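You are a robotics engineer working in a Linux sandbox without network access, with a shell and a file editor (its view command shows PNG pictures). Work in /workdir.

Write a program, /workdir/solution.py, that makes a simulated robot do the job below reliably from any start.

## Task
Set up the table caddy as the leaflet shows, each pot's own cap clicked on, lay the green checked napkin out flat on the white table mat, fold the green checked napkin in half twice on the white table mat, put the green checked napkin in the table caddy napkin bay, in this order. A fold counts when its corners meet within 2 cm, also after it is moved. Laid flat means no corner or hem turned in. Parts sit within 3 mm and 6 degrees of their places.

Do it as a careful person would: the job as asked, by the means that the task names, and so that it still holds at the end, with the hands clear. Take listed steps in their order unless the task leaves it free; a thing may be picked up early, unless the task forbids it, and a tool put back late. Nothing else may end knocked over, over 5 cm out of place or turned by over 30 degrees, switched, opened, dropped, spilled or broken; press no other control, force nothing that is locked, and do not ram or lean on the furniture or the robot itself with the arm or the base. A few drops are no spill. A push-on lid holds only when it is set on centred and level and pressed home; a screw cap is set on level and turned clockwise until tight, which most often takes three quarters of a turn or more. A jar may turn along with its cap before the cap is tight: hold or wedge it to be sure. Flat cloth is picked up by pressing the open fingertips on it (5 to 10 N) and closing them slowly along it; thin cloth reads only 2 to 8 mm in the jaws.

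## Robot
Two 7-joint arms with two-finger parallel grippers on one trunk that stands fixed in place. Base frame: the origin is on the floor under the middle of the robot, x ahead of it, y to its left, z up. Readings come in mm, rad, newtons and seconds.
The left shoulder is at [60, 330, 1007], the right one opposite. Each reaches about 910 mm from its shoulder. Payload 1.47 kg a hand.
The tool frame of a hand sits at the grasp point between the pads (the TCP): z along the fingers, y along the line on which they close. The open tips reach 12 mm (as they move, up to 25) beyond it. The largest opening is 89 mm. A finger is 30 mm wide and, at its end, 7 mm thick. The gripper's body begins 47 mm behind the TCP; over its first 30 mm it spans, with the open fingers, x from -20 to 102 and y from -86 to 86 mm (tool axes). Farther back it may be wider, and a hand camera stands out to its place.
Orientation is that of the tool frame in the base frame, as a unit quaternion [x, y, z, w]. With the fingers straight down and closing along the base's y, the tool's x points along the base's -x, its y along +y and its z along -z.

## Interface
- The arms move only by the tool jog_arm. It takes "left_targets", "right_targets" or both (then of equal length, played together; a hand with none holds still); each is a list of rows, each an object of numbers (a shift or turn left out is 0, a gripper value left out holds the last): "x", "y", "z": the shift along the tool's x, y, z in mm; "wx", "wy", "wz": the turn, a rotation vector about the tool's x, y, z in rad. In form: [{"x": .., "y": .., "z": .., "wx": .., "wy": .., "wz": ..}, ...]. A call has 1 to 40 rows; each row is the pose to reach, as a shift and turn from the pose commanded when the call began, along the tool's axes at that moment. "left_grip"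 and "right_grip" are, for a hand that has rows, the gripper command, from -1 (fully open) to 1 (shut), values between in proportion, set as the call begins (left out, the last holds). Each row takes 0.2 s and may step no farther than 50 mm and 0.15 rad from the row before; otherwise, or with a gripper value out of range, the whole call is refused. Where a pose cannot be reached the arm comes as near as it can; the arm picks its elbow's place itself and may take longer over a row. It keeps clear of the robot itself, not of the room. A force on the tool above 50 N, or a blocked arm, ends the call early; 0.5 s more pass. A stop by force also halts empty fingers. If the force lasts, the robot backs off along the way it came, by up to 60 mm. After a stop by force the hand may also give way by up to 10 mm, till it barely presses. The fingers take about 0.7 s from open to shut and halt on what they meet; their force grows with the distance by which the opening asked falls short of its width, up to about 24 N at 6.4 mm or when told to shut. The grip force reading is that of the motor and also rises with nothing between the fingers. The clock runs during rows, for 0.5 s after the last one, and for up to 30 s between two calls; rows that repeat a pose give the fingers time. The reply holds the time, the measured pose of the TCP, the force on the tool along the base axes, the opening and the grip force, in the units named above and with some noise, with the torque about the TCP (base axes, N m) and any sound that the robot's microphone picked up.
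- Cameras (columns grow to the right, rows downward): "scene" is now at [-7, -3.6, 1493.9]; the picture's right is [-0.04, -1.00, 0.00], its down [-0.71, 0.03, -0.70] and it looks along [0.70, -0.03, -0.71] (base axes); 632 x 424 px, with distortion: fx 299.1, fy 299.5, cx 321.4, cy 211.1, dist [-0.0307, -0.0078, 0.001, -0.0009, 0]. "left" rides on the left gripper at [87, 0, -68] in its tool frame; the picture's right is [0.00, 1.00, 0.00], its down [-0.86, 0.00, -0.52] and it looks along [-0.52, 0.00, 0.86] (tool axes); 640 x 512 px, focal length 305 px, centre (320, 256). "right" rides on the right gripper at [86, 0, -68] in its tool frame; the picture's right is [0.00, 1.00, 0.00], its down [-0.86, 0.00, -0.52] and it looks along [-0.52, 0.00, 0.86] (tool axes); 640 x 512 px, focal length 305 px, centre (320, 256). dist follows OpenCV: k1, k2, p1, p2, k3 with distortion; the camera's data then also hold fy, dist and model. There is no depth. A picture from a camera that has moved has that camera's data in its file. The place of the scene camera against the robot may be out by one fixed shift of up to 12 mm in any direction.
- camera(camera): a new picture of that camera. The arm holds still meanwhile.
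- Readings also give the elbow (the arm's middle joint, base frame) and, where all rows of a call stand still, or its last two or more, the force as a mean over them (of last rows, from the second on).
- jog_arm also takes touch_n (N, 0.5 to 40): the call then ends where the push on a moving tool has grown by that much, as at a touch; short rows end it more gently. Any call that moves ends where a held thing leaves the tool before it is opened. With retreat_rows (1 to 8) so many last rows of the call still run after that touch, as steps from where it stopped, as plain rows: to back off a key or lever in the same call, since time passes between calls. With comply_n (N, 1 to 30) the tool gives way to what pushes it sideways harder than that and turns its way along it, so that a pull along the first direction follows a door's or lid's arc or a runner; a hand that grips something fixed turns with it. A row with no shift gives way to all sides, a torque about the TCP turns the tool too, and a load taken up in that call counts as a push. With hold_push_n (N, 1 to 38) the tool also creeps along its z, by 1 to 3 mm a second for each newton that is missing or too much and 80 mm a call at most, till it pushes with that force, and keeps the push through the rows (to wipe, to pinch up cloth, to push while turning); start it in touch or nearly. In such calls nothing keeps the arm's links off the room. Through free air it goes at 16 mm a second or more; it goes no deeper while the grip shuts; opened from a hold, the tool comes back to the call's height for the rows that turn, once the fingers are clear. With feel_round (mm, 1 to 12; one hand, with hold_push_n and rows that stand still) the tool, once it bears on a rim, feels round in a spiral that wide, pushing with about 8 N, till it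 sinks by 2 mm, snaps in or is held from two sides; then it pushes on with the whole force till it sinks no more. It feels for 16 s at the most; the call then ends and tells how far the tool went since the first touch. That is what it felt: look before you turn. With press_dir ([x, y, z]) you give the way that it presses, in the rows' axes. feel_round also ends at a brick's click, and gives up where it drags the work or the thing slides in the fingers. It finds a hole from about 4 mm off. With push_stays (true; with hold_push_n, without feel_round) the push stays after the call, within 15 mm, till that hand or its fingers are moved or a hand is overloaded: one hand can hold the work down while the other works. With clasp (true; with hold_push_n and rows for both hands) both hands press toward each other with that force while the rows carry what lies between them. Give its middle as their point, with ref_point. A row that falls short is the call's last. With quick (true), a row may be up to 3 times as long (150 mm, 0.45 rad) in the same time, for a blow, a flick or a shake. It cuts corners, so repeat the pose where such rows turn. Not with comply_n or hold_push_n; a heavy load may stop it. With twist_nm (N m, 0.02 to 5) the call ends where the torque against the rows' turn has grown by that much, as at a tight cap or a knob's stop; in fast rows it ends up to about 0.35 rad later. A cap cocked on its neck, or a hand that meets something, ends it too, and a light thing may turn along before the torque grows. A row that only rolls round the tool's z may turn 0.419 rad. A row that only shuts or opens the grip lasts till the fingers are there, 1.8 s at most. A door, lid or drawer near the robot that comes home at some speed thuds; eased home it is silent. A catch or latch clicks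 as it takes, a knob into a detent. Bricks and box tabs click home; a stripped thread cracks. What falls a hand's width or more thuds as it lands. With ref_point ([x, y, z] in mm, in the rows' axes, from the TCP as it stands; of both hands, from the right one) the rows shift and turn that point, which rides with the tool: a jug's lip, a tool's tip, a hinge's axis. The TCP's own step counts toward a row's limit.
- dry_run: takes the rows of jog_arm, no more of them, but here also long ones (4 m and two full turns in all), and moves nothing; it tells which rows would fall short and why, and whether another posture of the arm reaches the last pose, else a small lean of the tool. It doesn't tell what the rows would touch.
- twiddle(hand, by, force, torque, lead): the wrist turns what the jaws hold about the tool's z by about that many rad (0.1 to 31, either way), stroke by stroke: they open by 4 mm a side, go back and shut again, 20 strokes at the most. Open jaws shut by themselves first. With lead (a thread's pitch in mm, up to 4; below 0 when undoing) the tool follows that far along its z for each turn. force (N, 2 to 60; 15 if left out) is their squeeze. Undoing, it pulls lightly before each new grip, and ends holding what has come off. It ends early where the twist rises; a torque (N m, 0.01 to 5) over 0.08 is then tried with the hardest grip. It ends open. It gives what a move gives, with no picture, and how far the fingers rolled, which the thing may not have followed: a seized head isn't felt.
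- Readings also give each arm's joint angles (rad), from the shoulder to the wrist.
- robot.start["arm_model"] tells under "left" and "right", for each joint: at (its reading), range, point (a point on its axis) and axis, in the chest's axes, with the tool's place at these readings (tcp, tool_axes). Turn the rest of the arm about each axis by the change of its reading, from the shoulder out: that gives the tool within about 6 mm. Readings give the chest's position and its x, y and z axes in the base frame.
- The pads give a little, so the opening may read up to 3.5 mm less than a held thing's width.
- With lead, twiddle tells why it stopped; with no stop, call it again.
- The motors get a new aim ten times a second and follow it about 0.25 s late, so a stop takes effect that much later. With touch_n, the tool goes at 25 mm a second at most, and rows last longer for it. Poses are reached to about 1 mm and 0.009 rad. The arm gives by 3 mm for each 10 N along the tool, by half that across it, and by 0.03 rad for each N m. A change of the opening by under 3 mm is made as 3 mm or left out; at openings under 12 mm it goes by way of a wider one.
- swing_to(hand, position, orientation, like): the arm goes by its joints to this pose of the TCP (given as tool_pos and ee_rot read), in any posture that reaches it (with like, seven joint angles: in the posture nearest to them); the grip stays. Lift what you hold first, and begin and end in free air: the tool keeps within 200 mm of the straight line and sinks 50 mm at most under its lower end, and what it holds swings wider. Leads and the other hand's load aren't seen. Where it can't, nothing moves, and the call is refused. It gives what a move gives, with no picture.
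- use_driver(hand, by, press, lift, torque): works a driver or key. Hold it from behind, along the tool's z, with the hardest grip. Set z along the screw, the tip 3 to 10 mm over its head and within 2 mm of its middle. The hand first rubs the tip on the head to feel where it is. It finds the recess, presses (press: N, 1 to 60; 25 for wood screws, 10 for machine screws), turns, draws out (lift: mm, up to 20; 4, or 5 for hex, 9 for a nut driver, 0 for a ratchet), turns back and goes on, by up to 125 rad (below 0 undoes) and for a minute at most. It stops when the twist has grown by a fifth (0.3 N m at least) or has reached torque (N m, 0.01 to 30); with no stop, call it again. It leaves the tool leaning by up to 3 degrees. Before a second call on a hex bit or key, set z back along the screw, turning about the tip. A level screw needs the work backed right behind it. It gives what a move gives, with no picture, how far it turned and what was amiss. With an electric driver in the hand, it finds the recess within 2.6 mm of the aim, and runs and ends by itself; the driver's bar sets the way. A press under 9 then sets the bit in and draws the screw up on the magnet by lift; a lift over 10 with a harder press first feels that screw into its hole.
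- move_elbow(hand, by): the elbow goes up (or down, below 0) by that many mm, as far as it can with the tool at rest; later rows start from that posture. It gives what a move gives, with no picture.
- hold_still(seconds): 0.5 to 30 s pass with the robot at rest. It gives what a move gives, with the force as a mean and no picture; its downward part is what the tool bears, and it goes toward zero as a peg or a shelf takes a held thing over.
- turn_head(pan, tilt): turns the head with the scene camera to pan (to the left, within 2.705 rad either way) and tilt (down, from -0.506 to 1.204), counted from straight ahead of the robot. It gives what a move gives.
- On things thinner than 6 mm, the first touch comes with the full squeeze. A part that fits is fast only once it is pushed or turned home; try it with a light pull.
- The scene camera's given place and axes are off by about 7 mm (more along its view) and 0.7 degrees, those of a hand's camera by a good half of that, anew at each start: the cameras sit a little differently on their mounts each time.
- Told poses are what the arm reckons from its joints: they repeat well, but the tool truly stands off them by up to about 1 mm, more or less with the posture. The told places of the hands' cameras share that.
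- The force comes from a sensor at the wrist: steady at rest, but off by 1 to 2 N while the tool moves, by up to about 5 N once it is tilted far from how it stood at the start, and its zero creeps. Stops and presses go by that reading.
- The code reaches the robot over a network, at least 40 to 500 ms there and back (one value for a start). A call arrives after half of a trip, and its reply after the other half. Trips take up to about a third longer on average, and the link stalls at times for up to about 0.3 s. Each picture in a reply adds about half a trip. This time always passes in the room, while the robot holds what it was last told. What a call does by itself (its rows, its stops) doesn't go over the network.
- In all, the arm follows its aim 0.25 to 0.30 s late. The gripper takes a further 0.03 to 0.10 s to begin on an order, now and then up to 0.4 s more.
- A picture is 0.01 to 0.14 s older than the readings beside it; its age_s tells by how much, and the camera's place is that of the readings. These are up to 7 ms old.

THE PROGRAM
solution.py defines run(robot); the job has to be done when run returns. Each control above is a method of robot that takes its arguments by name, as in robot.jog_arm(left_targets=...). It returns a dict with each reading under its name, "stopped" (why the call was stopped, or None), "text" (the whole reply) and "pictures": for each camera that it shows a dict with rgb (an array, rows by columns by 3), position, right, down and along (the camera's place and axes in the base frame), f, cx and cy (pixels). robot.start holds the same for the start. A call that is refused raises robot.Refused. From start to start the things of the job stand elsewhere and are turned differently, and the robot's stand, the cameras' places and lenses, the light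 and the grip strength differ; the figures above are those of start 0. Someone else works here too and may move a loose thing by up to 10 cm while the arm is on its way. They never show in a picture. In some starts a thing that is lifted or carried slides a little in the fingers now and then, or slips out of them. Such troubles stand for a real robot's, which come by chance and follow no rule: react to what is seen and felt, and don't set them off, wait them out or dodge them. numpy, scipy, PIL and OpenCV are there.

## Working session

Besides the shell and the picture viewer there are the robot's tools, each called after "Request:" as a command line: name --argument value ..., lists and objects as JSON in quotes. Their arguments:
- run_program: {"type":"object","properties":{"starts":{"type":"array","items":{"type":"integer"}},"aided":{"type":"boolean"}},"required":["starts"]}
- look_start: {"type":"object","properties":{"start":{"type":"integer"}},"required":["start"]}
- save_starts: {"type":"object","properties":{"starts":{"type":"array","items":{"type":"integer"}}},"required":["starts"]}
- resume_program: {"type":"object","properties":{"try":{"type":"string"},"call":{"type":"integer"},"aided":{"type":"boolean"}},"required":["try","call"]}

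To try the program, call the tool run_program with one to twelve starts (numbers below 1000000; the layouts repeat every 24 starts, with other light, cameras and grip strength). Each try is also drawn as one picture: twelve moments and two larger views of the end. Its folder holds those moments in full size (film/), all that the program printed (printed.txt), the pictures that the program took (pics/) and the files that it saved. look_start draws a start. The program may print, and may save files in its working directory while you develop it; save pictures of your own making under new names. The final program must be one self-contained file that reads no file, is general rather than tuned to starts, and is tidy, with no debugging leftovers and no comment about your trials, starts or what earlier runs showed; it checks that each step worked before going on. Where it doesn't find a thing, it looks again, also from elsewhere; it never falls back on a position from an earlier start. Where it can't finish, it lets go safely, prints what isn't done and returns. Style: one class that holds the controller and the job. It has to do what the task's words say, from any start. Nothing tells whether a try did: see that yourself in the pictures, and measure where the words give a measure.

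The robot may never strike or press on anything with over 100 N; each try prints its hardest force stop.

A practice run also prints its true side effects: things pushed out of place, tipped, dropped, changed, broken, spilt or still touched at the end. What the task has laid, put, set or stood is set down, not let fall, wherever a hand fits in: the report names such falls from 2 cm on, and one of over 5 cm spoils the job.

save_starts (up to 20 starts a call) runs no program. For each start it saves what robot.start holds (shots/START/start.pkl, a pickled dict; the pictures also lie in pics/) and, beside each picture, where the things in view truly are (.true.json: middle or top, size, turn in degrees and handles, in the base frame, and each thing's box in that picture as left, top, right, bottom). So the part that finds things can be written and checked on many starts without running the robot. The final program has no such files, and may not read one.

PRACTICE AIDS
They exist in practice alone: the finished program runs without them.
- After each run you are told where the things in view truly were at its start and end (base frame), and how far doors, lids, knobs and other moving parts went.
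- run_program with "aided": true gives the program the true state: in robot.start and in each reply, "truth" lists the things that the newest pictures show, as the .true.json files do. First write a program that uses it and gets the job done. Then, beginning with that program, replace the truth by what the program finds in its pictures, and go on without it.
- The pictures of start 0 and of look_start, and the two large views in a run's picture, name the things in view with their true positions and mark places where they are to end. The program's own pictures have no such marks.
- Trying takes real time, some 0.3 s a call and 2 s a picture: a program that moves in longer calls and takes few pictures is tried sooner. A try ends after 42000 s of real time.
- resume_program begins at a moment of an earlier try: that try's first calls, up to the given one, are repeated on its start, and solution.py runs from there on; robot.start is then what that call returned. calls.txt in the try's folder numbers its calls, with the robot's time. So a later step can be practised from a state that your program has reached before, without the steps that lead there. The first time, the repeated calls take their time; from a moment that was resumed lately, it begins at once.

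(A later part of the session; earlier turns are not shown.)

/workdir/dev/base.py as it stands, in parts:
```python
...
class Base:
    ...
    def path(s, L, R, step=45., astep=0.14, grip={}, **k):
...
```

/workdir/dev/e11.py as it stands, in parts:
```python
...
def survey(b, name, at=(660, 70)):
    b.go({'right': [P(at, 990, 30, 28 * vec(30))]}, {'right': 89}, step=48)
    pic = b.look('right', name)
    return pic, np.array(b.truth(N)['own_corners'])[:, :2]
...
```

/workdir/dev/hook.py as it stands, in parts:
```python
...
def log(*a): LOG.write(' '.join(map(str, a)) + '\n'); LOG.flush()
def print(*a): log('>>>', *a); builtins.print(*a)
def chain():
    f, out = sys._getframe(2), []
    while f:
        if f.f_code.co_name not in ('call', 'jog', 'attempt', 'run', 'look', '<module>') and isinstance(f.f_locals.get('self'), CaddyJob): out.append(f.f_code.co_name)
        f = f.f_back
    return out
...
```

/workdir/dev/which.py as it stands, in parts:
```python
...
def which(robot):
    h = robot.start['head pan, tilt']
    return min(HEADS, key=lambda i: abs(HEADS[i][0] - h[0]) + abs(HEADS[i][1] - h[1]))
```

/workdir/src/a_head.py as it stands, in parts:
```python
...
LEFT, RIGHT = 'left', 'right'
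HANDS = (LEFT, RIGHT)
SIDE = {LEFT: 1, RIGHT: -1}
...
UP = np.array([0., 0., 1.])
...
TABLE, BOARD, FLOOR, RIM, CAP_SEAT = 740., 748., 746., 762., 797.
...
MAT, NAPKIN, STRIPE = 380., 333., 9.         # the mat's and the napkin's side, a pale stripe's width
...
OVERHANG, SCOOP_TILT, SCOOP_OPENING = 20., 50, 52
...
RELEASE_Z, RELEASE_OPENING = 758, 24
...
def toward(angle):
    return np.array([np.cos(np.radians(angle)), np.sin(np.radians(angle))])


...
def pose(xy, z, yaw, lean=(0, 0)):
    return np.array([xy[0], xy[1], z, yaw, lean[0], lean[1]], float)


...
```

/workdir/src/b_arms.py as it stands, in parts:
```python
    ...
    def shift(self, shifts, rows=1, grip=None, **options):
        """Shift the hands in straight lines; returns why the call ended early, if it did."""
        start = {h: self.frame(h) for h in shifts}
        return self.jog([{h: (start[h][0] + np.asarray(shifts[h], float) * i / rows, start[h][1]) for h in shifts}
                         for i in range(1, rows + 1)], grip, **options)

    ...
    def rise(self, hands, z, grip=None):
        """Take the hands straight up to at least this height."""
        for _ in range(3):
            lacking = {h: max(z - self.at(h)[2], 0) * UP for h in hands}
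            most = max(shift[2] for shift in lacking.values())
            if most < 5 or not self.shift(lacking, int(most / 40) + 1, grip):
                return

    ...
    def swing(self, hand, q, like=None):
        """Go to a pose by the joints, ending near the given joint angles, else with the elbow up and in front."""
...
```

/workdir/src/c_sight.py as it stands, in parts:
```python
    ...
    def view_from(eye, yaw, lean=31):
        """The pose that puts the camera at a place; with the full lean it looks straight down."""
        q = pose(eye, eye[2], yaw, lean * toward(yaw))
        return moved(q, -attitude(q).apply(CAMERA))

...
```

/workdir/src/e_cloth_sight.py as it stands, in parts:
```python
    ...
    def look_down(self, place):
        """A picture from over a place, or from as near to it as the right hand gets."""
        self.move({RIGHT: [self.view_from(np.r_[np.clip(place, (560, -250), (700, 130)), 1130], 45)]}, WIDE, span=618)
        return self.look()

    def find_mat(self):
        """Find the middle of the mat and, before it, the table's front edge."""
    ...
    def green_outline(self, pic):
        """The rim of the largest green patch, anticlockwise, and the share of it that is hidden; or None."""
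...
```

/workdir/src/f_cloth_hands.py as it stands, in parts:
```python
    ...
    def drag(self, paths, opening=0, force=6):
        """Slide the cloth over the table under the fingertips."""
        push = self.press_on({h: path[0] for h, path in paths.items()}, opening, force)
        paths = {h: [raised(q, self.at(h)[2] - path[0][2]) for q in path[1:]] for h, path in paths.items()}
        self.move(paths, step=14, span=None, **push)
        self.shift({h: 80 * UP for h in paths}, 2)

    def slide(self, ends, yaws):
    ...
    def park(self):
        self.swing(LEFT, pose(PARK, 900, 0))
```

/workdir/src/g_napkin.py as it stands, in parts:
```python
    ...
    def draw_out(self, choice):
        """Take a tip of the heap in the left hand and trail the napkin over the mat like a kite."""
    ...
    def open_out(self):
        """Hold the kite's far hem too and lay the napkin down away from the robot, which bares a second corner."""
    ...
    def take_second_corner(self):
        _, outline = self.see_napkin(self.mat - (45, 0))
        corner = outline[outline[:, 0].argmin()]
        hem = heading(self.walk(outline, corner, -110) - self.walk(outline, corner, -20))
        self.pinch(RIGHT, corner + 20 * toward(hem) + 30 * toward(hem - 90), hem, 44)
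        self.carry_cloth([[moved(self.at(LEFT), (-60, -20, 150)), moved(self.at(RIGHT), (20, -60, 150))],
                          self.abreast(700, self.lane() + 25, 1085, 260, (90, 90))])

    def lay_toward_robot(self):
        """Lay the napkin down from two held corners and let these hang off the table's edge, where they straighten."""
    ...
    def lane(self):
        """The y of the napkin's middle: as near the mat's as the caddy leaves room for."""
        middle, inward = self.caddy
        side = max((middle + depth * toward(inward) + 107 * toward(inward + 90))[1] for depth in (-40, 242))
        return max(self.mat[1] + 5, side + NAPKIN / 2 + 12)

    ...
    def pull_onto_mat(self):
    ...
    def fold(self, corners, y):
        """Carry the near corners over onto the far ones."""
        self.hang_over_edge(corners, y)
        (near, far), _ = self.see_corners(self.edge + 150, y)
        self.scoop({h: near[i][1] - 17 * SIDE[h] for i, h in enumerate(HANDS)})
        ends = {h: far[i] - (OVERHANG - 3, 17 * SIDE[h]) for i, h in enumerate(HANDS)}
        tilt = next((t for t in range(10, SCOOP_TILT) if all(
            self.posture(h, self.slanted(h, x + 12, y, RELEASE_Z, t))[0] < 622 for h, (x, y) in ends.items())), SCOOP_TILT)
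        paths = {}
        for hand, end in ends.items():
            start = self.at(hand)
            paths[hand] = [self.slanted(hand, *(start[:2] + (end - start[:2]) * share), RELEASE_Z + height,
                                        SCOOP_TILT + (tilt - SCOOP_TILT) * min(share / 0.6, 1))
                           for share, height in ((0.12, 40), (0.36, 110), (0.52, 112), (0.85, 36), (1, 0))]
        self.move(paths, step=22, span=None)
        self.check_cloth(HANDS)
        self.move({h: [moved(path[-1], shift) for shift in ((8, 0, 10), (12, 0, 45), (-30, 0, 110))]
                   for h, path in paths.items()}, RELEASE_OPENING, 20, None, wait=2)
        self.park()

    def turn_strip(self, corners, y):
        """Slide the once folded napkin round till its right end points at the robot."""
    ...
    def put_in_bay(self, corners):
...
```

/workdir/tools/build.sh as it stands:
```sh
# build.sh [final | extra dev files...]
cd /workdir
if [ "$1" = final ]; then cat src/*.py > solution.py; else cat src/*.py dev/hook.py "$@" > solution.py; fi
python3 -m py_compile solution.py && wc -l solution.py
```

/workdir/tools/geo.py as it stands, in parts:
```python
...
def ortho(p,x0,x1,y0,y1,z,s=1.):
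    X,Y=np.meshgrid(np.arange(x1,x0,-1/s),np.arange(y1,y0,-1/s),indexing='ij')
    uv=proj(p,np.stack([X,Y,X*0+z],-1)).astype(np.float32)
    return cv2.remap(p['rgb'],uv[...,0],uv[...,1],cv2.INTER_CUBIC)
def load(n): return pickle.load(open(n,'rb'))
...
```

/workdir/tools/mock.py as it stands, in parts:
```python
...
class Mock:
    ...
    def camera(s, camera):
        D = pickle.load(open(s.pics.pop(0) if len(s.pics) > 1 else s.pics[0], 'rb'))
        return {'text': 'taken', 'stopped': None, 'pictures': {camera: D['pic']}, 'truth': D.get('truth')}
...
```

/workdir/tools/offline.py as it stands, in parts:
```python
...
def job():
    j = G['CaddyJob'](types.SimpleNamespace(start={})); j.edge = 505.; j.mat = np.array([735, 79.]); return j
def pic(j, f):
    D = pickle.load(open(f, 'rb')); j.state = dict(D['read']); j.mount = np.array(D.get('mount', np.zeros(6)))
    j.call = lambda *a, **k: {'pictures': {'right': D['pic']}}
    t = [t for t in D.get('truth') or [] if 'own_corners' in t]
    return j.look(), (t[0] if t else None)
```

```bash
cd /workdir && cat tools/offline.py tools/mock.py tools/multi.py tools/corners.py tools/logs.sh dev/k2.py dev/which.py; sed -n 1,200p dev/e11.py; ls runs/019_start0 runs/018_start0 | head -80
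```

```text
"""job = offline.job(); pic = offline.pic(job, pkl)"""
import sys, os, glob, pickle, numpy as np, types
from scipy.spatial.transform import Rotation
np.set_printoptions(precision=1, suppress=True, linewidth=200, legacy='1.25')
G = {}; exec(''.join(open(f).read() for f in sorted(glob.glob('/workdir/src/*.py'))), G)
def job():
    j = G['CaddyJob'](types.SimpleNamespace(start={})); j.edge = 505.; j.mat = np.array([735, 79.]); return j
def pic(j, f):
    D = pickle.load(open(f, 'rb')); j.state = dict(D['read']); j.mount = np.array(D.get('mount', np.zeros(6)))
    j.call = lambda *a, **k: {'pictures': {'right': D['pic']}}
    t = [t for t in D.get('truth') or [] if 'own_corners' in t]
    return j.look(), (t[0] if t else None)
"""Kinematic stand-in: checks row limits and replays saved pictures. usage: mock.py START pkl..."""
import sys, os, pickle, numpy as np, runpy, tempfile
from scipy.spatial.transform import Rotation as Rot
sys.path.insert(0,'/workdir/tools'); import ik
class Refused(Exception): pass
class Mock:
    Refused = Refused
    def __init__(s, start, pics):
        s.start = pickle.load(open(f'/workdir/shots/{start}/start.pkl', 'rb')); s.pics = pics; s.n = 0
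        s.start['truth'] = __import__('json').load(open(f'/workdir/shots/{start}/pics/000_scene.true.json'))['things']
        s.st = {k: v for k, v in s.start.items() if k not in ('pictures', 'truth', 'arm_model')}; s.st['text'] = 'taken'; s.st['stopped'] = None
    def follow(s, h, p, R, q=None, it=4):
        q, err, el = ik.solve(h, s.st[h + '_joint angles'] if q is None else q, np.array(p), R, it=it)
        s.st[h + '_joint angles'] = q.round(3).tolist(); s.st[h + '_elbow'] = el.round().tolist()
        if err > 3 or (h == 'left' and el[1] > 375): s.warn.append((s.n + 1, h[0], int(err), int(el[1])))
    warn = []
    def out(s): s.n += 1; return dict(s.st)
    def jog_arm(s, **k):
        for h in ('left', 'right'):
            rows = k.get(h + '_targets')
            if not rows: continue
            assert 1 <= len(rows) <= 40
            p0 = np.array(s.st[h + '_tool_pos']); R0 = Rot.from_quat(s.st[h + '_ee_rot']); p, R = np.zeros(3), Rot.identity()
            for r in rows:
                q = np.array([r.get(a, 0) for a in 'xyz']); Q = Rot.from_rotvec([r.get(a, 0) for a in ('wx', 'wy', 'wz')])
                if np.linalg.norm(q - p) > 50 or (R.inv() * Q).magnitude() > 0.15: raise Refused(f'row too long {np.linalg.norm(q-p)} {(R.inv()*Q).magnitude()}')
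                p, R = q, Q
                if not k.get('touch_n'): s.follow(h, p0 + R0.apply(p), R0 * R)
            if k.get('touch_n'): p = p * 0.3
            s.st[h + '_tool_pos'] = (p0 + R0.apply(p)).tolist(); s.st[h + '_ee_rot'] = (R0 * R).as_quat().tolist()
            if h + '_grip' in k: assert -1 <= k[h + '_grip'] <= 1; s.st[h + '_grip_width'] = max(2., (1 - k[h + '_grip']) * 44.5)
        s.st['time'] = round(s.st['time'] + 0.5 + 0.2 * len(rows or k.get('left_targets')), 1)
        return s.out()
    def swing_to(s, hand, position, orientation, like=None):
        s.follow(hand, position, Rot.from_quat(orientation), like, 40)
        s.st[hand + '_tool_pos'] = list(position); s.st[hand + '_ee_rot'] = list(orientation); s.st['time'] += 2; return s.out()
    def camera(s, camera):
        D = pickle.load(open(s.pics.pop(0) if len(s.pics) > 1 else s.pics[0], 'rb'))
        return {'text': 'taken', 'stopped': None, 'pictures': {camera: D['pic']}, 'truth': D.get('truth')}
    def hold_still(s, seconds): return s.out()
    def turn_head(s, pan, tilt): return s.out()
    def move_elbow(s, hand, by): return s.out()
if __name__ == '__main__':
    pics = [os.path.abspath(p) for p in sys.argv[2:]]; os.chdir(tempfile.mkdtemp())
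    m = Mock(int(sys.argv[1]), pics); runpy.run_path('/workdir/solution.py')['run'](m); print('ok', m.n, 'calls', m.st['time'], 's', os.getcwd(), 'warn', list({w[:2]: w for w in m.warn}.values()))
import sys,glob,pickle,cv2,numpy as np,re
sys.path.insert(0,'/workdir/tools')
from geo import *
# multi.py run cols scale mode idx...   (mode: raw | ortho) rows=idx, cols=starts
run=sys.argv[1]; cols=int(sys.argv[2]); sc=float(sys.argv[3]); mode=sys.argv[4]
a=run.split('_')
ds=sorted(glob.glob(f'/workdir/runs/{int(a[0]):03d}_*'),key=lambda d:int(re.findall(r'\d+',d)[-1]))
if len(a)>1: ds=[d for d in ds if d.split('start')[-1] in a[1:]]
ims=[]
for key in sys.argv[5:]:
  for d in ds:
    fs=sorted(glob.glob(d+'/p[0-9]*.pkl'),key=lambda f:int(re.findall(r'/p(\d+)',f)[-1]))
    if key.lstrip('-').isdigit(): sel=[fs[int(key)-(int(key)>0)]] if abs(int(key))<=len(fs) else []
    elif key.endswith('$'): sel=[f for f in fs if key[:-1] in f.split('/')[-1]][-1:]
    else: sel=[f for f in fs if key in f.split('/')[-1]]
    for f in sel:
        D=pickle.load(open(f,'rb'))
        if mode!='raw':
            box=(490,950,-130,450) if mode=='ortho' else tuple(map(int,mode.split(',')))
            c=ortho(D['pic'],*box,743,sc)[:,:,::-1].copy()
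            for t in D.get('truth') or []:
                for i,q in enumerate(t.get('own_corners',[])):
                    uv=(int((box[3]-q[1])*sc),int((box[1]-q[0])*sc)); cv2.circle(c,uv,3,(0,0,255),-1); cv2.putText(c,str(i),uv,0,0.5,(0,0,255),1)
        else:
            im=D['pic']['rgb'][:,:,::-1]
            c=np.zeros((512,640,3),np.uint8); c[:im.shape[0],:im.shape[1]]=im
            c=cv2.resize(c,None,fx=sc,fy=sc,interpolation=cv2.INTER_CUBIC if sc>1 else cv2.INTER_AREA)
        cv2.putText(c,d.split('start')[-1]+' '+f.split('/')[-1][:-4],(4,16),0,0.55,(0,255,255),1); ims.append(c)
while len(ims)%cols: ims.append(ims[0]*0)
cv2.imwrite('/workdir/view/a.png',np.vstack([np.hstack(ims[i:i+cols]) for i in range(0,len(ims),cols)]))
import sys,glob,re,ast,numpy as np
# corners.py RUN names... : per start, lies_open and corner spread for the named looks
run=int(sys.argv[1])
for d in sorted(glob.glob(f'/workdir/runs/{run:03d}_*'),key=lambda d:int(re.findall(r'\d+',d)[-1])):
    out=[]
    for l in open(d+'/log.txt'):
        m=re.match(r'\s+napkin (\S+) (\[\[.*\]\]) (\S+) (\S+)',l)
        if m and m[1] in sys.argv[2:]:
            K=np.array(ast.literal_eval(m[2])); D=np.linalg.norm(K[:,None]-K[None],axis=2)
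            pr=min(max(D[0,1],D[2,3]),max(D[0,3],D[1,2]))
            out.append(f"{m[1]} {m[3]} top{float(m[4])-740:.0f} pairs{pr:.0f} all{D.max():.0f}")
    print(d.split('start')[-1],' | '.join(out))
# logs.sh RUN pattern
for d in $(ls -dv /workdir/runs/$(printf %03d $1)_*); do echo "== ${d##*start}"; grep -E "$2" $d/log.txt | sed -E 's/ q=.*//; s/ \([0-9]+s\)//; s/\.0([],])/\1/g' | cut -c1-${3:-170}; done
# cloth-free walk through the folding motions
def main(job):
    k = which(job.robot) % 4
    job.caddy = (np.array([600., -230]), 0.)
    job.swing(LEFT, pose((680, 390), 900, 0)); job.swing(RIGHT, job.view_from((660, -340, 1060), -70))
    job.find_mat(); log('   MAT', job.mat, job.edge)
    pic, o = job.see_napkin(job.mat + (0, 200)); log('   TIPS', [(t.round(), round(w)) for t, w in job.tips(o)])
    job.check_cloth = lambda h: None
    SPLAY[LEFT] = (0, 0, -8, 0)[k]; lane = (84, 105, 84, 84)[k]; job.lane = lambda: lane
    def rect(x0, x1, y, w): return np.array([[[x0, y + w / 2], [x0, y - w / 2]], [[x1, y + w / 2], [x1, y - w / 2]]], float)
    def see(*a): job.move({RIGHT: [job.view_from((640, 70, 1130), 45)]}, WIDE, span=618); return job.next, None
    job.see_corners = see
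    def do(tag, nxt, f, *a):
        job.next = nxt
        try: f(*a)
        except RuntimeError as e: log('   FAIL', tag, str(e)[:150])
        see()
    y = lane - 35
    do('f1', rect(485, 818, lane, 333), job.fold, rect(555, 888, lane, 333), lane)
    do('turn', None, job.turn_strip, rect(654, 820, lane, 333), y)
    do('f2', rect(485, 818, y, 166), job.fold, rect(530, 863, y, 166), y)
    do('bay', rect(485, 651, y, 166), job.put_in_bay, rect(654, 820, y, 166))
HEADS = {0: [-0.038, 0.794], 1: [-0.119, 0.7], 2: [0.047, 0.632], 3: [0.134, 0.689], 4: [-0.042, 0.796], 5: [-0.075, 0.789], 6: [0.012, 0.801], 7: [-0.023, 0.796], 8: [-0.01, 0.707], 9: [-0.152, 0.684], 10: [0.052, 0.646], 11: [0.002, 0.791], 12: [0.077, 0.686], 13: [0.012, 0.785], 14: [-0.033, 0.791], 15: [0.098, 0.771], 16: [-0.148, 0.74], 17: [-0.065, 0.805], 18: [-0.063, 0.796], 19: [0.002, 0.803], 20: [-0.068, 0.798], 21: [-0.002, 0.791], 22: [0.009, 0.789], 23: [-0.106, 0.819]}
def which(robot):
    h = robot.start['head pan, tilt']
    return min(HEADS, key=lambda i: abs(HEADS[i][0] - h[0]) + abs(HEADS[i][1] - h[1]))
def U(q, dz): return q + [0, 0, dz, 0, 0, 0]
def pair(x, z, ym, d, yl, yr, lean=(0, 0)): return P((x, ym + d / 2), z, yl, lean), P((x, ym - d / 2), z, yr, lean)
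N = 'green checked napkin'
PARK = P((680, 390), 900, 0)
def survey(b, name, at=(660, 70)):
    b.go({'right': [P(at, 990, 30, 28 * vec(30))]}, {'right': 89}, step=48)
    pic = b.look('right', name)
    return pic, np.array(b.truth(N)['own_corners'])[:, :2]
def order(K):
    o = np.argsort(K[:, 0]); nl, nr = sorted(o[:2], key=lambda i: -K[i, 1]); fl, fr = sorted(o[2:], key=lambda i: -K[i, 1])
    return nl, nr, fl, fr
def slide(b, spec, force):
    ends = [within(h, P(e, 741, 0), 612) for h, (a, e) in spec.items()]
    ln = max((q[4:] for q in ends), key=np.linalg.norm); yaw = deg(ln) if np.linalg.norm(ln) > 1 else 0
    dip = 15 * np.sin(np.radians(np.linalg.norm(ln)))
    b.go({h: [P(a, 830, yaw, ln), P(a, 741 + dip + 10, yaw, ln)] for h, (a, e) in spec.items()}, {h: 0 for h in spec}, step=48, span=640)
    for h in spec: b.nudge({h: [0, 0, -30]}, touch_n=3)
    n = int(max(np.linalg.norm(e - a) for a, e in spec.values()) / 12) + 1
    kw = dict(hold_push_n=force, press_dir=b.pose(h)[1].inv().apply([0, 0, -1]).tolist())
    b.nudge({h: [0, 0, 0] for h in spec}, 2, **kw)
    b.nudge({h: [*(e - a), 0] for h, (a, e) in spec.items()}, n, **kw); b.show('slid', *spec)
    b.nudge({h: [0, 0, 90] for h in spec}, 2)
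def ridge(b, spec, w, force, layers=1):
    dip = {h: 15 * np.sin(np.radians(np.hypot(*q[4:]))) for h, q in spec.items()}
    b.go({h: [U(q, 80), U(q, dip[h] + 6 + 4 * layers)] for h, q in spec.items()}, {h: w for h in spec}, step=48, span=640)
    for h in spec:
        b.nudge({h: [0, 0, -40]}, touch_n=4)
        d = b.pose(h)[1].inv().apply([0, 0, -1]).tolist()
        b.nudge({h: [0, 0, 0]}, 3, hold_push_n=force, press_dir=d); b.show('press', h)
        b.nudge({h: [0, 0, 0]}, 1, {h: 0}, hold_push_n=force, press_dir=d); b.show('shut', h)
    b.nudge({h: [0, 0, 25] for h in spec}, 2); b.show('held', *spec)
EDGE = 505.; L = 333.
YAW = {'left': 90, 'right': -90}
def dip(q): M = rot(q).as_matrix(); return 15 * abs(M[2, 0]) + 7 * abs(M[2, 1])
def drag(b, paths, force=6, step=14):
    """paths: hand -> poses (z ignored)"""
    for h, W in paths.items():
        for q in W: q[2] = 741 + dip(q)
    b.go({h: [U(W[0], 85), U(W[0], 14)] for h, W in paths.items()}, {h: 0 for h in paths}, step=48, span=640)
    for h in paths: b.nudge({h: [0, 0, -30]}, touch_n=3)
    b.nudge({h: [0, 0, 0] for h in paths}, 2, hold_push_n=force)
    dz = {h: b.at(h)[2] - W[0][2] for h, W in paths.items()}
    b.go({h: [U(q, dz[h]) for q in W[1:]] for h, W in paths.items()}, step=step, span=645, hold_push_n=force); b.show('slid', *paths)
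    b.nudge({h: [0, 0, 80] for h in paths}, 2)
def reach_lean(h, p, way, z=745, span=612):
    return next((t for t in range(0, 60) if wrist_span(h, P(p, z, 0, t * way)) < span), 60)
def to_edge(b, K, over, ym):
    nl, nr, fl, fr = K; u = unit(fl + fr - nl - nr); v = np.array([-u[1], u[0]]); half = (nl - nr) @ v / 2 - 22; m = (nl + nr) / 2 + (over + 12) * u
    a = deg(u); spec = {}
    for h, s in (('left', 1), ('right', -1)):
        p0, p1 = m + s * half * v, np.array([EDGE + 12, ym + s * half]); ln = reach_lean(h, p0, vec(0)) * vec(0)
        spec[h] = [P(p0, 0, YAW[h] + a, ln), P(p1, 0, YAW[h])]
    drag(b, spec)
def face(b, ys, lean, w, low=708):
    c, f = np.array([np.cos(np.radians(lean)), np.sin(np.radians(lean))]), np.array([np.sin(np.radians(lean)), -np.cos(np.radians(lean))])
    def at(h, x, z): T = np.array([x, z]) + w / 2 * c + (13 * (w / 89) ** 2 - 1) * f; return P((T[0], ys[h]), T[1], YAW[h], (lean, 0))
    b.go({h: [P((540, ys[h]), 850, YAW[h], (20, 0)), at(h, 452, 765), at(h, 452, low), at(h, EDGE - 7, low), at(h, EDGE - 7, 733)] for h in ys}, {h: w for h in ys}, step=30, span=640); b.show('under', *ys)
    b.nudge({h: [0, 0, 0] for h in ys}, 1, {h: 0 for h in ys}); b.show('shut', *ys)
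def fold(b, K, lean, w, zf, ow, name):
    nl, nr, fl, fr = K; inset = 17
    over = {'left': EDGE + L - fl[0], 'right': EDGE + L - fr[0]}; print('OVER', over)
    face(b, {'left': nl[1] - inset, 'right': nr[1] + inset}, lean, w)
    b.look('scene', 'held' + name)
    ends = {'left': fl - [over['left'] - 7, inset], 'right': fr - [over['right'] - 7, -inset]}
    le = max(reach_lean(h, p + [15, 0], vec(0), zf, 622) for h, p in ends.items()); paths = {}
    for h, e in ends.items():
        q = b.at(h); m = (q[:2] + e) / 2; R = (e - q[:2]) / 2; W = []
        for t in np.radians(np.arange(15, 181, 15)):
            r = 1 - 0.22 * np.sin(t); s = min(t / 1.9, 1)
            W.append(P(m - R * r * np.cos(t), q[2] + (zf - q[2]) * t / np.pi + np.linalg.norm(R) * r * np.sin(t), YAW[h], (lean + (le - lean) * s, 0)))
        paths[h] = W
    b.go(paths, step=25, span=640); b.show('over', 'left', 'right')
    b.look('scene', 'laid' + name)
    b.go({h: [W[-1] + [12, 0, 14, 0, 0, 0], W[-1] + [12, 0, 50, 0, 0, 0], W[-1] + [-30, 0, 110, 0, 0, 0]] for h, W in paths.items()}, {h: ow for h in paths}, wait=1, step=20, span=640)
    b.go({'left': [PARK]}, step=48)
def quad(pic):
    c = cloth_contour(pic).astype(np.float32); box = cv2.boxPoints(cv2.minAreaRect(c)); return box[list(order(box))].astype(float)
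def run(robot):
    b = Base(robot); k = which(robot) % 12
    def both(W, **kw): return b.go({'left': [w[0] for w in W], 'right': [w[1] for w in W]}, **kw)
    b.swing('left', P((760, 320), 870, 0))
    b.swing('right', P((600, -330), 930, 0))
    A = np.array([834, 322.]); hem = vec(172); inw = vec(262)
    ridge(b, {'left': b.pinch_pose('left', A + 17 * hem + 10 * inw, -8)}, 44, 7)
    q = b.at('left')
    b.go({'left': [P((780, 290), 900, q[3]), P((660, -70), 1180, 65), P((660, -40), 1140, 65), P((660, 100), 1080, 65), P((660, 375), 770, 60)]}); b.show('kite', 'left')
    b.go({'right': [P((660, 60), 960, 35, 28 * vec(35))]}, step=48)
    c = cloth_contour(b.look('right', 'kite'))
    C = np.array(b.truth(N)['own_corners'][1])
    sgn = max((1, -1), key=lambda s: walk(c, C, 70, s)[0])
    t = unit(walk(c, C, 90, sgn) - walk(c, C, 20, sgn)); n = np.array([-t[1], t[0]]); n *= np.sign(n @ (c.mean(0) - C[:2]))
    ln = 90
    while ln < 200 and abs((walk(c, C, ln + 10, sgn) - walk(c, C, 50, sgn)) @ n) < 12: ln += 10
    s = max(80, ln - 35)
    p = walk(c, C, s, sgn) + 15 * n
    ridge(b, {'right': b.pinch_pose('right', p, deg(t))}, 50, 7)
    l, r = b.at('left'), b.at('right')
    both([(U(l, 120) - [10, 0, 0, 0, 0, 0], U(r, 120) - [20, 0, 0, 0, 0, 0]), pair(610, 1050, 140, 290, 30, 10)])
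    d = b.stretch(420) - 8; print('L', d)
    both([pair(480, 1010, 140, d, 30, 10), pair(480, 950, 140, d, 30, 10), pair(600, 890, 140, d, 30, 10), pair(790, 790, 150, d, 30, 10), pair(850, 760, 150, d, 30, 10)], step=38); b.show('mid', 'left')
    r = b.at('right')
    b.go({'right': [r + [-25, -10, 60, 0, 0, 0], P((680, 60), 980, 35, 28 * vec(35))]}, {'right': 60}, wait=1, step=48)
    c = cloth_contour(b.look('right', 'mid'))
    K = np.array(b.truth(N)['own_corners'])
    D = min(K[[0, 2]], key=lambda q: q[0])[:2]
    e = sorted([unit(walk(c, D, 110, s) - walk(c, D, 20, s)) for s in (1, -1)], key=lambda v: -v[1])
    hem = e[0]; inw = np.array([hem[1], -hem[0]])
    ridge(b, {'right': b.pinch_pose('right', D + 20 * hem + 30 * inw, deg(hem))}, 44, 7)
    l, r = b.at('left'), b.at('right')
    both([(U(l, 150) - [60, 20, 0, 0, 0, 0], U(r, 150) + [20, -60, 0, 0, 0, 0]), pair(700, 1085, 125, 260, 90, 90)])
    d = b.stretch(350) - 5; print('L', d)
    pr = lambda x, z, lean=(0, 0): pair(x, z, 125, d, 90, 90, lean)
    xr = 497
    both([pr(860, 1085), pr(858, 1050), pr(810, 990), pr(620, 790), pr(xr, 756)], step=35); b.show('laid', 'left', 'right')
    both([pr(xr - 30, 765), pr(xr - 25, 830), pr(xr + 100, 900)], grip={'left': 36, 'right': 36}, wait=1, step=30); b.show('off', 'left')
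    b.go({'left': [PARK]}, step=48)
    pic, K = survey(b, 'laid')
    nl, nr, fl, fr = order(K)
    u = unit(K[fl] - K[fr]); v = np.array([u[1], -u[0]])
    slide(b, {'left': (K[fl] - 25 * u - 25 * v, np.array([888 - 25, 100 + 168 - 25.])), 'right': (K[fr] + 25 * u - 25 * v, np.array([888 - 25, 100 - 168 + 25.]))}, 6)
    b.go({'left': [PARK]}, step=48)
    pic, K = survey(b, 'flat')
    lean, w, over = ((65, 54, 30), (75, 60, 30), (60, 54, 38), (70, 56, 38))[k % 4]; zf, ow = ((760, 40), (752, 22), (765, 54))[k % 3]
    print('TRY2', lean, w, over, zf, ow)
    to_edge(b, K[list(order(K))], over, 100)
    b.go({'left': [PARK]}, step=48)
    pic, K = survey(b, 'edge1', (600, 70))
    fold(b, K[list(order(K))], lean, w, zf, ow, '1')
    pic, K = survey(b, 'fold1')
    o = np.argsort(K[:, 1]); fr, fl = K[o[:2]].mean(0), K[o[2:]].mean(0); v = unit(fl - fr); u = np.array([v[1], -v[0]])
    pl, pr = fl - 25 * u - 25 * v, fr - 138 * u + (over + 12) * v
    m0, hv = (pl + pr) / 2, (pl - pr) / 2; phi = -deg(v); yc = 90
    turned = lambda a: Rot.from_euler('z', a, degrees=True).apply([*hv, 0])[:2]
    m1 = np.array([EDGE + 12 + turned(phi)[0], yc]); spec = {'left': [], 'right': []}
    for t in np.linspace(0, 1, 11):
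        m = m0 + (m1 - m0) * t + [0, 40 * np.sin(np.pi * t ** 0.7)]; a, c = m + turned(phi * t), m - turned(phi * t)
        spec['left'].append(P(a, 0, 45 + phi * t, 20 * vec(-12))); spec['right'].append(P(c, 0, 90 + phi * t, (15 + 20 * t) * vec(az('right', c))))
    drag(b, spec, step=16)
    r = b.at('right'); b.go({'right': [P((560, -30), 880, 0, 25 * vec(30))]}, step=48)
    b.go({'left': [PARK]}, step=48)
    pic, K = survey(b, 'turned', (600, 60))
    def strip(K):
        o = np.argsort(K[:, 0]); nr, fr = K[o[:2]].mean(0), K[o[2:]].mean(0); u = unit(fr - nr); v = np.array([-u[1], u[0]])
        nr = fr - L * u
        return np.array([nr + 162 * v, nr, fr + 162 * v, fr])
    Q = strip(K)
    if np.abs(Q[:2, 0] - (EDGE - over)).max() > 7:
        to_edge(b, Q, over, yc); b.go({'left': [PARK]}, step=48)
        pic, K = survey(b, 'edge2', (600, 60)); Q = strip(K)
    fold(b, Q, lean, w, zf, ow, '2')
    pic, K = survey(b, 'fold2', (640, 60))
    far = K.mean(0); o3 = over + 8
    p = far + [-160 + o3 + 12, 75]
    drag(b, {'right': [P(p, 0, -90, reach_lean('right', p, vec(0)) * vec(0)), P((EDGE + 12, 60), 0, -90)]})
    pic, K = survey(b, 'edge3', (560, 30))
    face(b, {'right': K.mean(0)[1] + 75}, lean, w + 6, 704)
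    r = b.at('right')
    b.go({'right': [P(r[:2] + [45, 0], 830, -90, (lean / 2, 0)), P(r[:2] + [110, 0], 925, -90)]}, step=25, span=635)
    b.show('hang3', 'right'); b.look('scene', 'hang3')
    bay = b.truth('table caddy napkin bay') or [t for t in robot.start['truth'] if 'bay' in t['name']][0]
    a = bay['yaw'] + 90; o = np.array(bay['top'][:2]); s = vec(a + 90); e = -80 + o3 - 7
    b.go({'right': [P(o + 150 * s, 935, a), P(o + 110 * s, 905, a), P(o + 30 * s, 825, a, 20 * s), P(o + e * s, 762, a, 28 * s)]}, step=25, span=635); b.show('laid3', 'right')
    b.look('scene', 'laid3')
    b.go({'right': [P(o + (e - 20) * s, 795, a, 28 * s), P(o + (e - 25) * s, 880, a, 28 * s)]}, {'right': 30}, wait=1, step=25, span=635)
    b.go({'right': [P(o - [60, 0], 980, 0, (28, 0))]}, {'right': 89}, step=48)
    b.look('right', 'end')
_run = run
def run(robot):
    try: _run(robot)
    except Exception:
        import traceback; print(traceback.format_exc())
runs/018_start0:
calls.txt
film
film.png
log.txt
p01_kite.pkl
p02_mid.pkl
p03_laid.pkl
p04_flat.pkl
p05_fold1.pkl
p06_undone2.pkl
p07_hang2.pkl
p08_laid2.pkl
p09_fold2.pkl
pics
printed.txt
solution.py

runs/019_start0:
calls.txt
film
film.png
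log.txt
p01_kite.pkl
p02_mid.pkl
p03_laid.pkl
p04_flat.pkl
p05_edge1.pkl
p06_held1.pkl
p07_laid1.pkl
p08_fold1.pkl
p09_turned.pkl
p10_edge2.pkl
p11_held2.pkl
p12_laid2.pkl
p13_fold2.pkl
p14_edge3.pkl
p15_hang3.pkl
p16_laid3.pkl
p17_end.pkl
pics
printed.txt
solution.py
```

```bash
cd /workdir && cat > tools/picks.py <<'EOF'
import sys, glob, re, cv2, numpy as np
sys.path.insert(0,'/workdir/tools')
import offline as O
from geo import ortho
import pickle
G=O.G; unit,toward,heading=G['unit'],G['toward'],G['heading']
class Stop(Exception): pass
ims=[]
for key,meth in (('kite','open_out'),('mid','take_second_corner')):
  for f in sorted(glob.glob(f'/workdir/runs/019_*/p0*_{key}.pkl'))[:8]:
    j=O.job(); pic,t=O.pic(j,f)
    out=j.green_outline(pic)
    j.see_napkin=lambda p:(pic,out[0])
    got={}
    def pinch(h,xy,yaw,o): got.update(xy=xy,yaw=yaw); raise Stop
    j.pinch=pinch
    try: getattr(j,meth)()
    except Stop: pass
    K=np.array(t['own_corners'])
    print(key,f.split('/')[-2],got['xy'],round(got['yaw']),'hidden',round(out[1],2),K[:,:2].round().tolist())
    box=(470,950,-200,450); sc=0.6
    c=ortho(pickle.load(open(f,'rb'))['pic'],*box,743,sc)[:,:,::-1].copy()
    uv=lambda q:(int((box[3]-q[1])*sc),int((box[1]-q[0])*sc))
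    cv2.polylines(c,[np.array([uv(q) for q in out[0]])],True,(255,0,0),1)
    for i,q in enumerate(K): cv2.circle(c,uv(q),3,(0,0,255),-1); cv2.putText(c,str(i),uv(q),0,0.5,(0,0,255),1)
    cv2.circle(c,uv(got['xy']),4,(0,255,255),-1); cv2.line(c,uv(got['xy']),uv(got['xy']+40*toward(got['yaw'])),(0,255,255),2)
    ims.append(c)
cv2.imwrite('/workdir/view/a.png',np.vstack([np.hstack(ims[i:i+4]) for i in range(0,len(ims),4)]))
EOF
python3 tools/picks.py
```

```text
kite 019_start0 [643.9  33.7] 24 hidden 0.03 [[675.0, 185.0], [559.0, 3.0], [683.0, 202.0], [662.0, 387.0]]
kite 019_start1 [669.9  80.6] 33 hidden 0.01 [[667.0, 183.0], [541.0, 41.0], [704.0, 166.0], [664.0, 382.0]]
kite 019_start2 [691.6  54.8] 44 hidden 0.0 [[650.0, 192.0], [626.0, -8.0], [686.0, 195.0], [663.0, 387.0]]
kite 019_start3 [716.8  69.2] 29 hidden 0.0 [[654.0, 161.0], [614.0, -7.0], [660.0, 200.0], [663.0, 387.0]]
kite 019_start4 [629.4  30.3] 18 hidden 0.05 [[676.0, 192.0], [550.0, 6.0], [674.0, 190.0], [664.0, 384.0]]
kite 019_start5 [671.8  56.4] 16 hidden 0.03 [[653.0, 167.0], [580.0, 16.0], [685.0, 193.0], [662.0, 387.0]]
kite 019_start6 [660.3  46.5] 14 hidden 0.01 [[650.0, 175.0], [577.0, 14.0], [677.0, 156.0], [663.0, 384.0]]
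kite 019_start7 [679.2  48.1] 36 hidden 0.0 [[679.0, 189.0], [589.0, -31.0], [679.0, 172.0], [661.0, 386.0]]
mid 019_start0 [642.4 145.2] 39 hidden 0.03 [[595.0, 161.0], [790.0, -95.0], [811.0, 74.0], [860.0, 344.0]]
mid 019_start1 [646.5 141.7] 40 hidden 0.05 [[598.0, 155.0], [794.0, -98.0], [809.0, 73.0], [862.0, 337.0]]
mid 019_start2 [650.8 126.7] 41 hidden 0.02 [[605.0, 138.0], [828.0, -101.0], [783.0, 80.0], [862.0, 332.0]]
mid 019_start3 [641.6 139. ] 35 hidden 0.03 [[594.0, 159.0], [779.0, -28.0], [808.0, 66.0], [863.0, 325.0]]
mid 019_start4 [647.1 131.8] 43 hidden 0.04 [[605.0, 141.0], [813.0, -76.0], [847.0, 72.0], [861.0, 340.0]]
mid 019_start5 [653.  147.3] 42 hidden 0.08 [[603.0, 157.0], [803.0, -86.0], [723.0, 127.0], [861.0, 354.0]]
mid 019_start6 [645.  135.3] 42 hidden 0.04 [[603.0, 147.0], [813.0, -65.0], [815.0, 87.0], [859.0, 345.0]]
mid 019_start7 [652.7 140.2] 41 hidden 0.03 [[603.0, 155.0], [789.0, -74.0], [722.0, 120.0], [862.0, 346.0]]
```

View /workdir/view/a.png

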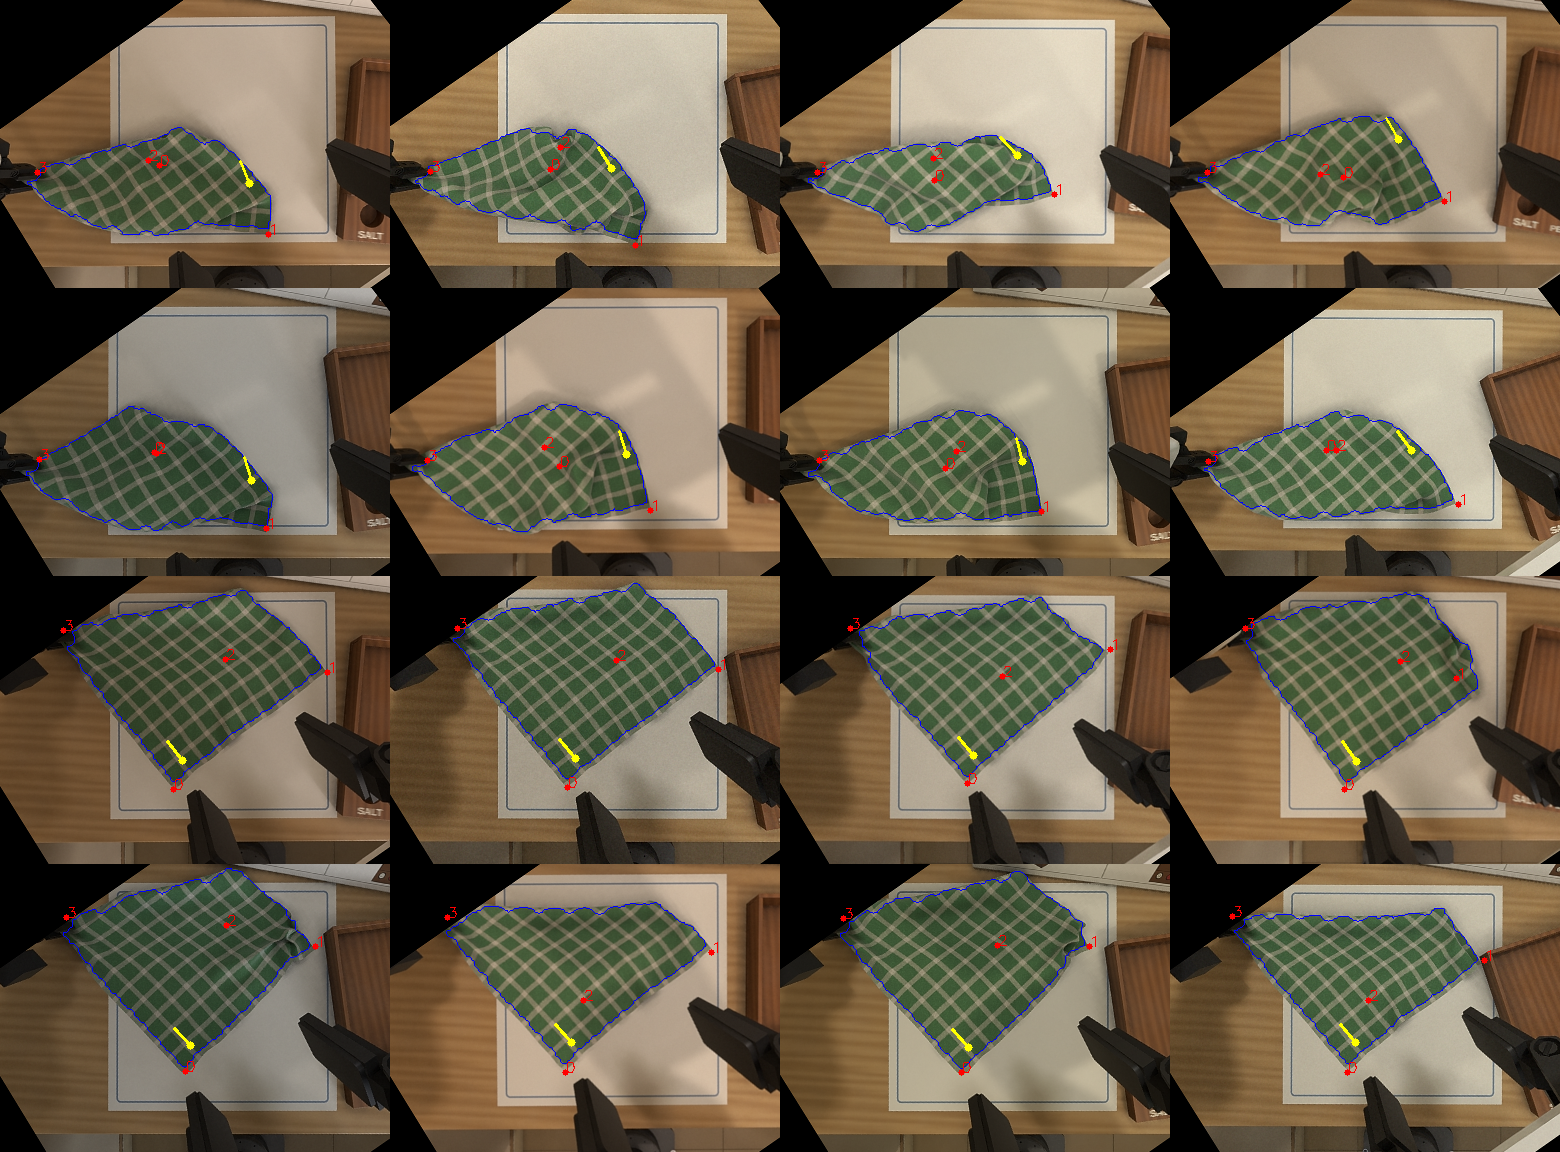

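```bash
cd /workdir && python3 - <<'EOF'
import re
p='src/g_napkin.py'; s=open(p).read()
s=s.replace("corner + 20 * toward(hem) + 30 * toward(hem - 90), hem, 44)","corner + 12 * toward(hem) + 23 * toward(hem - 90), hem, 44)")
s=s.replace("ends = {h: far[i] - (OVERHANG - 3, 17 * SIDE[h]) for i, h in enumerate(HANDS)}","hanging = self.edge + NAPKIN - far[:, 0]\n        ends = {h: far[i] - (hanging[i] - 3, 17 * SIDE[h]) for i, h in enumerate(HANDS)}")
open(p,'w').write(s)
p='src/f_cloth_hands.py'; s=open(p).read()
s=s.replace("        self.shift({h: 80 * UP for h in paths}, 2)\n","        self.rise(paths, TABLE + 85)\n")
open(p,'w').write(s)
EOF
cat > dev/c1.py <<'EOF'
# napkin alone, with variants
def main(job):
    k = which(job.robot) % 12; G = globals()
    G['OVERHANG'] = (19., 25.)[k % 2]
    G['RELEASE_Z'], G['RELEASE_OPENING'] = ((758, 24), (764, 40), (753, 14))[k % 3]
    closed = (k // 2) % 2
    log('   VAR', OVERHANG, RELEASE_Z, RELEASE_OPENING, 'closed' if closed else 'open')
    job.swing(LEFT, pose((680, 390), 900, 0)); job.swing(RIGHT, job.view_from((660, -340, 1060), -70))
    job.survey()
    job.park(); job.find_mat(); log('   MAT', job.mat, job.edge, job.lane())
    drag = job.drag
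    if closed: job.drag = lambda paths, opening=0, force=6: drag(paths, 0, 7 if opening else force)
    sc = job.see_corners
    def see(tag, *a):
        job.tag = tag; r = sc(*a); log('   CORNERS', r[0].round().tolist(), r[1].round().tolist()); return r
    job.see_corners = lambda *a: see(job.tag or 'edge', *a)
    cc = job.check_cloth
    def check(hands):
        who = chain()[0]
        if who in ('scoop', 'fold', 'put_in_bay'):
            r = job.robot.camera(camera='scene'); job.n += 1
            pickle.dump({'pic': r['pictures']['scene'], 'truth': r.get('truth')}, open(f'p{job.n:02d}_S{who}.pkl', 'wb'))
            t = [t for t in r.get('truth') or [] if 'own_corners' in t]
            if t: log('   napkin', 'S' + who, t[0]['own_corners'], t[0]['lies_open'], t[0]['top_z'])
        cc(hands)
    job.check_cloth = check
    job.draw_out(0); job.tag = 'kite'; job.open_out(); job.tag = 'mid'; job.take_second_corner(); job.lay_toward_robot()
    job.tag = 'laid'; job.pull_onto_mat()
    job.fold(see('flat', job.mat[0])[0], job.lane())
    y = job.lane() - 35
    job.turn_strip(see('fold1', job.mat[0])[0], y)
    job.fold(see('turned', job.edge + 190, y)[0], y)
    K = see('fold2', job.edge + 200, y)[0]
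    job.survey()
    job.put_in_bay(K)
    job.tag = 'end'; job.look_down(job.caddy[0] + (100, 0))
EOF
bash tools/build.sh dev/which.py dev/c1.py; ls runs/017_start4/*.pkl | head -5; ls runs/019_start0/*.pkl | wc -l; ls shots | wc -l
```

```text
1140 solution.py
runs/017_start4/p01_survey.pkl
runs/017_start4/p02_survey.pkl
runs/017_start4/p03_survey.pkl
runs/017_start4/p04_pick_part.pkl
runs/017_start4/p05_seat_part.pkl
17
24
```

```bash
cd /workdir && ls runs/021_start0/*.pkl; S=runs/017_start4; R=runs/019_start0; Q=runs/018_start0; T=runs/021_start0; time python3 tools/mock.py 4 $S/p01* $S/p02* $S/p03* $T/p01* $T/p02* $R/p01* $R/p02* $R/p03* $R/p04* $R/p05* $R/p06* $R/p07* $Q/p05* $Q/p05* $R/p05* $R/p06* $R/p07* $Q/p09* $S/p01* $S/p02* $S/p03* $Q/p09* $R/p06* $R/p06* $R/p04* > /tmp/o.txt; cat /tmp/o.txt | cut -c1-400; D=$(grep -o '/tmp/tmp[^ ]*' /tmp/o.txt); grep -vE '^#|napkin|confirm' $D/log.txt | cut -c1-200 | tail -50
```

```text
runs/021_start0/p01_look_down.pkl
runs/021_start0/p02_look_down.pkl
ok 108 calls 215.5 s /tmp/tmpu2h9qc6y warn []
   VAR 19.0 764 40 open
   look p01_survey after #4
   look p02_survey after #6
   look p03_survey after #8
   caddy (array([ 615. , -220.7]), 7.504052906518979) {'wpot': array([ 601.9, -394.8]), 'wcap': array([ 653.3, -481.4]), 'rpot': array([ 670.6, -411.9]), 'rcap': array([ 722.4, -498.6]), 'gpot': array
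   mount [ 3.6 -2.5  2.6 -1.3  0.4 -0.4]
   caddy (array([ 614. , -226.6]), 7.462853864709032) {'wpot': array([ 606. , -398.9]), 'wcap': array([ 656.4, -484.4]), 'rpot': array([ 673.7, -415.9]), 'rcap': array([ 724.9, -500.9]), 'gpot': array
   look p04_look_down after #11
   MAT [738.  82.] 512.75 89.45207933187244
   look p05_look_down after #13
   look p06_kite after #21
   look p07_mid after #32
   look p08_laid after #44
   CORNERS [[[507.0, 286.0], [508.0, -46.0]], [[784.0, 271.0], [788.0, -52.0]]] [[4.0, 3.0], [3.0, 5.0]]
   look p09_flat after #53
   CORNERS [[[559.0, 271.0], [562.0, -59.0]], [[892.0, 263.0], [892.0, -65.0]]] [[3.0, 5.0], [5.0, 4.0]]
   look p10_edge after #62
   CORNERS [[[505.0, 266.0], [492.0, -68.0]], [[806.0, 264.0], [818.0, -61.0]]] [[3.0, 7.0], [4.0, 3.0]]
   look p13_fold1 after #72
   look p14_look_down after #74
   CORNERS [[[582.0, 263.0], [587.0, -68.0]], [[745.0, 263.0], [730.0, -46.0]]] [[3.0, 2.0], [5.0, 3.0]]
   look p15_turned after #84
   CORNERS [[[503.0, 267.0], [639.0, 36.0]], [[806.0, 264.0], [819.0, -61.0]]] [[4.0, 11.0], [4.0, 3.0]]
   look p16_edge after #93
   look p17_look_down after #95
   look p18_look_down after #97
   CORNERS [[[595.0, 175.0], [577.0, 46.0]], [[767.0, 180.0], [771.0, -36.0]]] [[3.0, 1.0], [2.0, 10.0]]
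   look p21_fold2 after #107
   look p22_look_down after #109
   CORNERS [[[608.0, 174.0], [551.0, 60.0]], [[766.0, 181.0], [772.0, -36.0]]] [[1.0, 5.0], [2.0, 10.0]]
   look p23_survey after #111
   look p24_survey after #113
   look p25_survey after #115
   caddy (array([ 635.3, -277.1]), 42.07058074585473) {'rcap': array([ 662.4, -322.6]), 'gcap': array([810.8, -34.7])}
   look p26_edge after #122
   CORNERS [[[559.0, 271.0], [562.0, -59.0]], [[892.0, 263.0], [892.0, -65.0]]] [[3.0, 5.0], [5.0, 4.0]]
   look p29_end after #131
real	0m9.650s
user	0m9.287s
sys	0m0.887s
```

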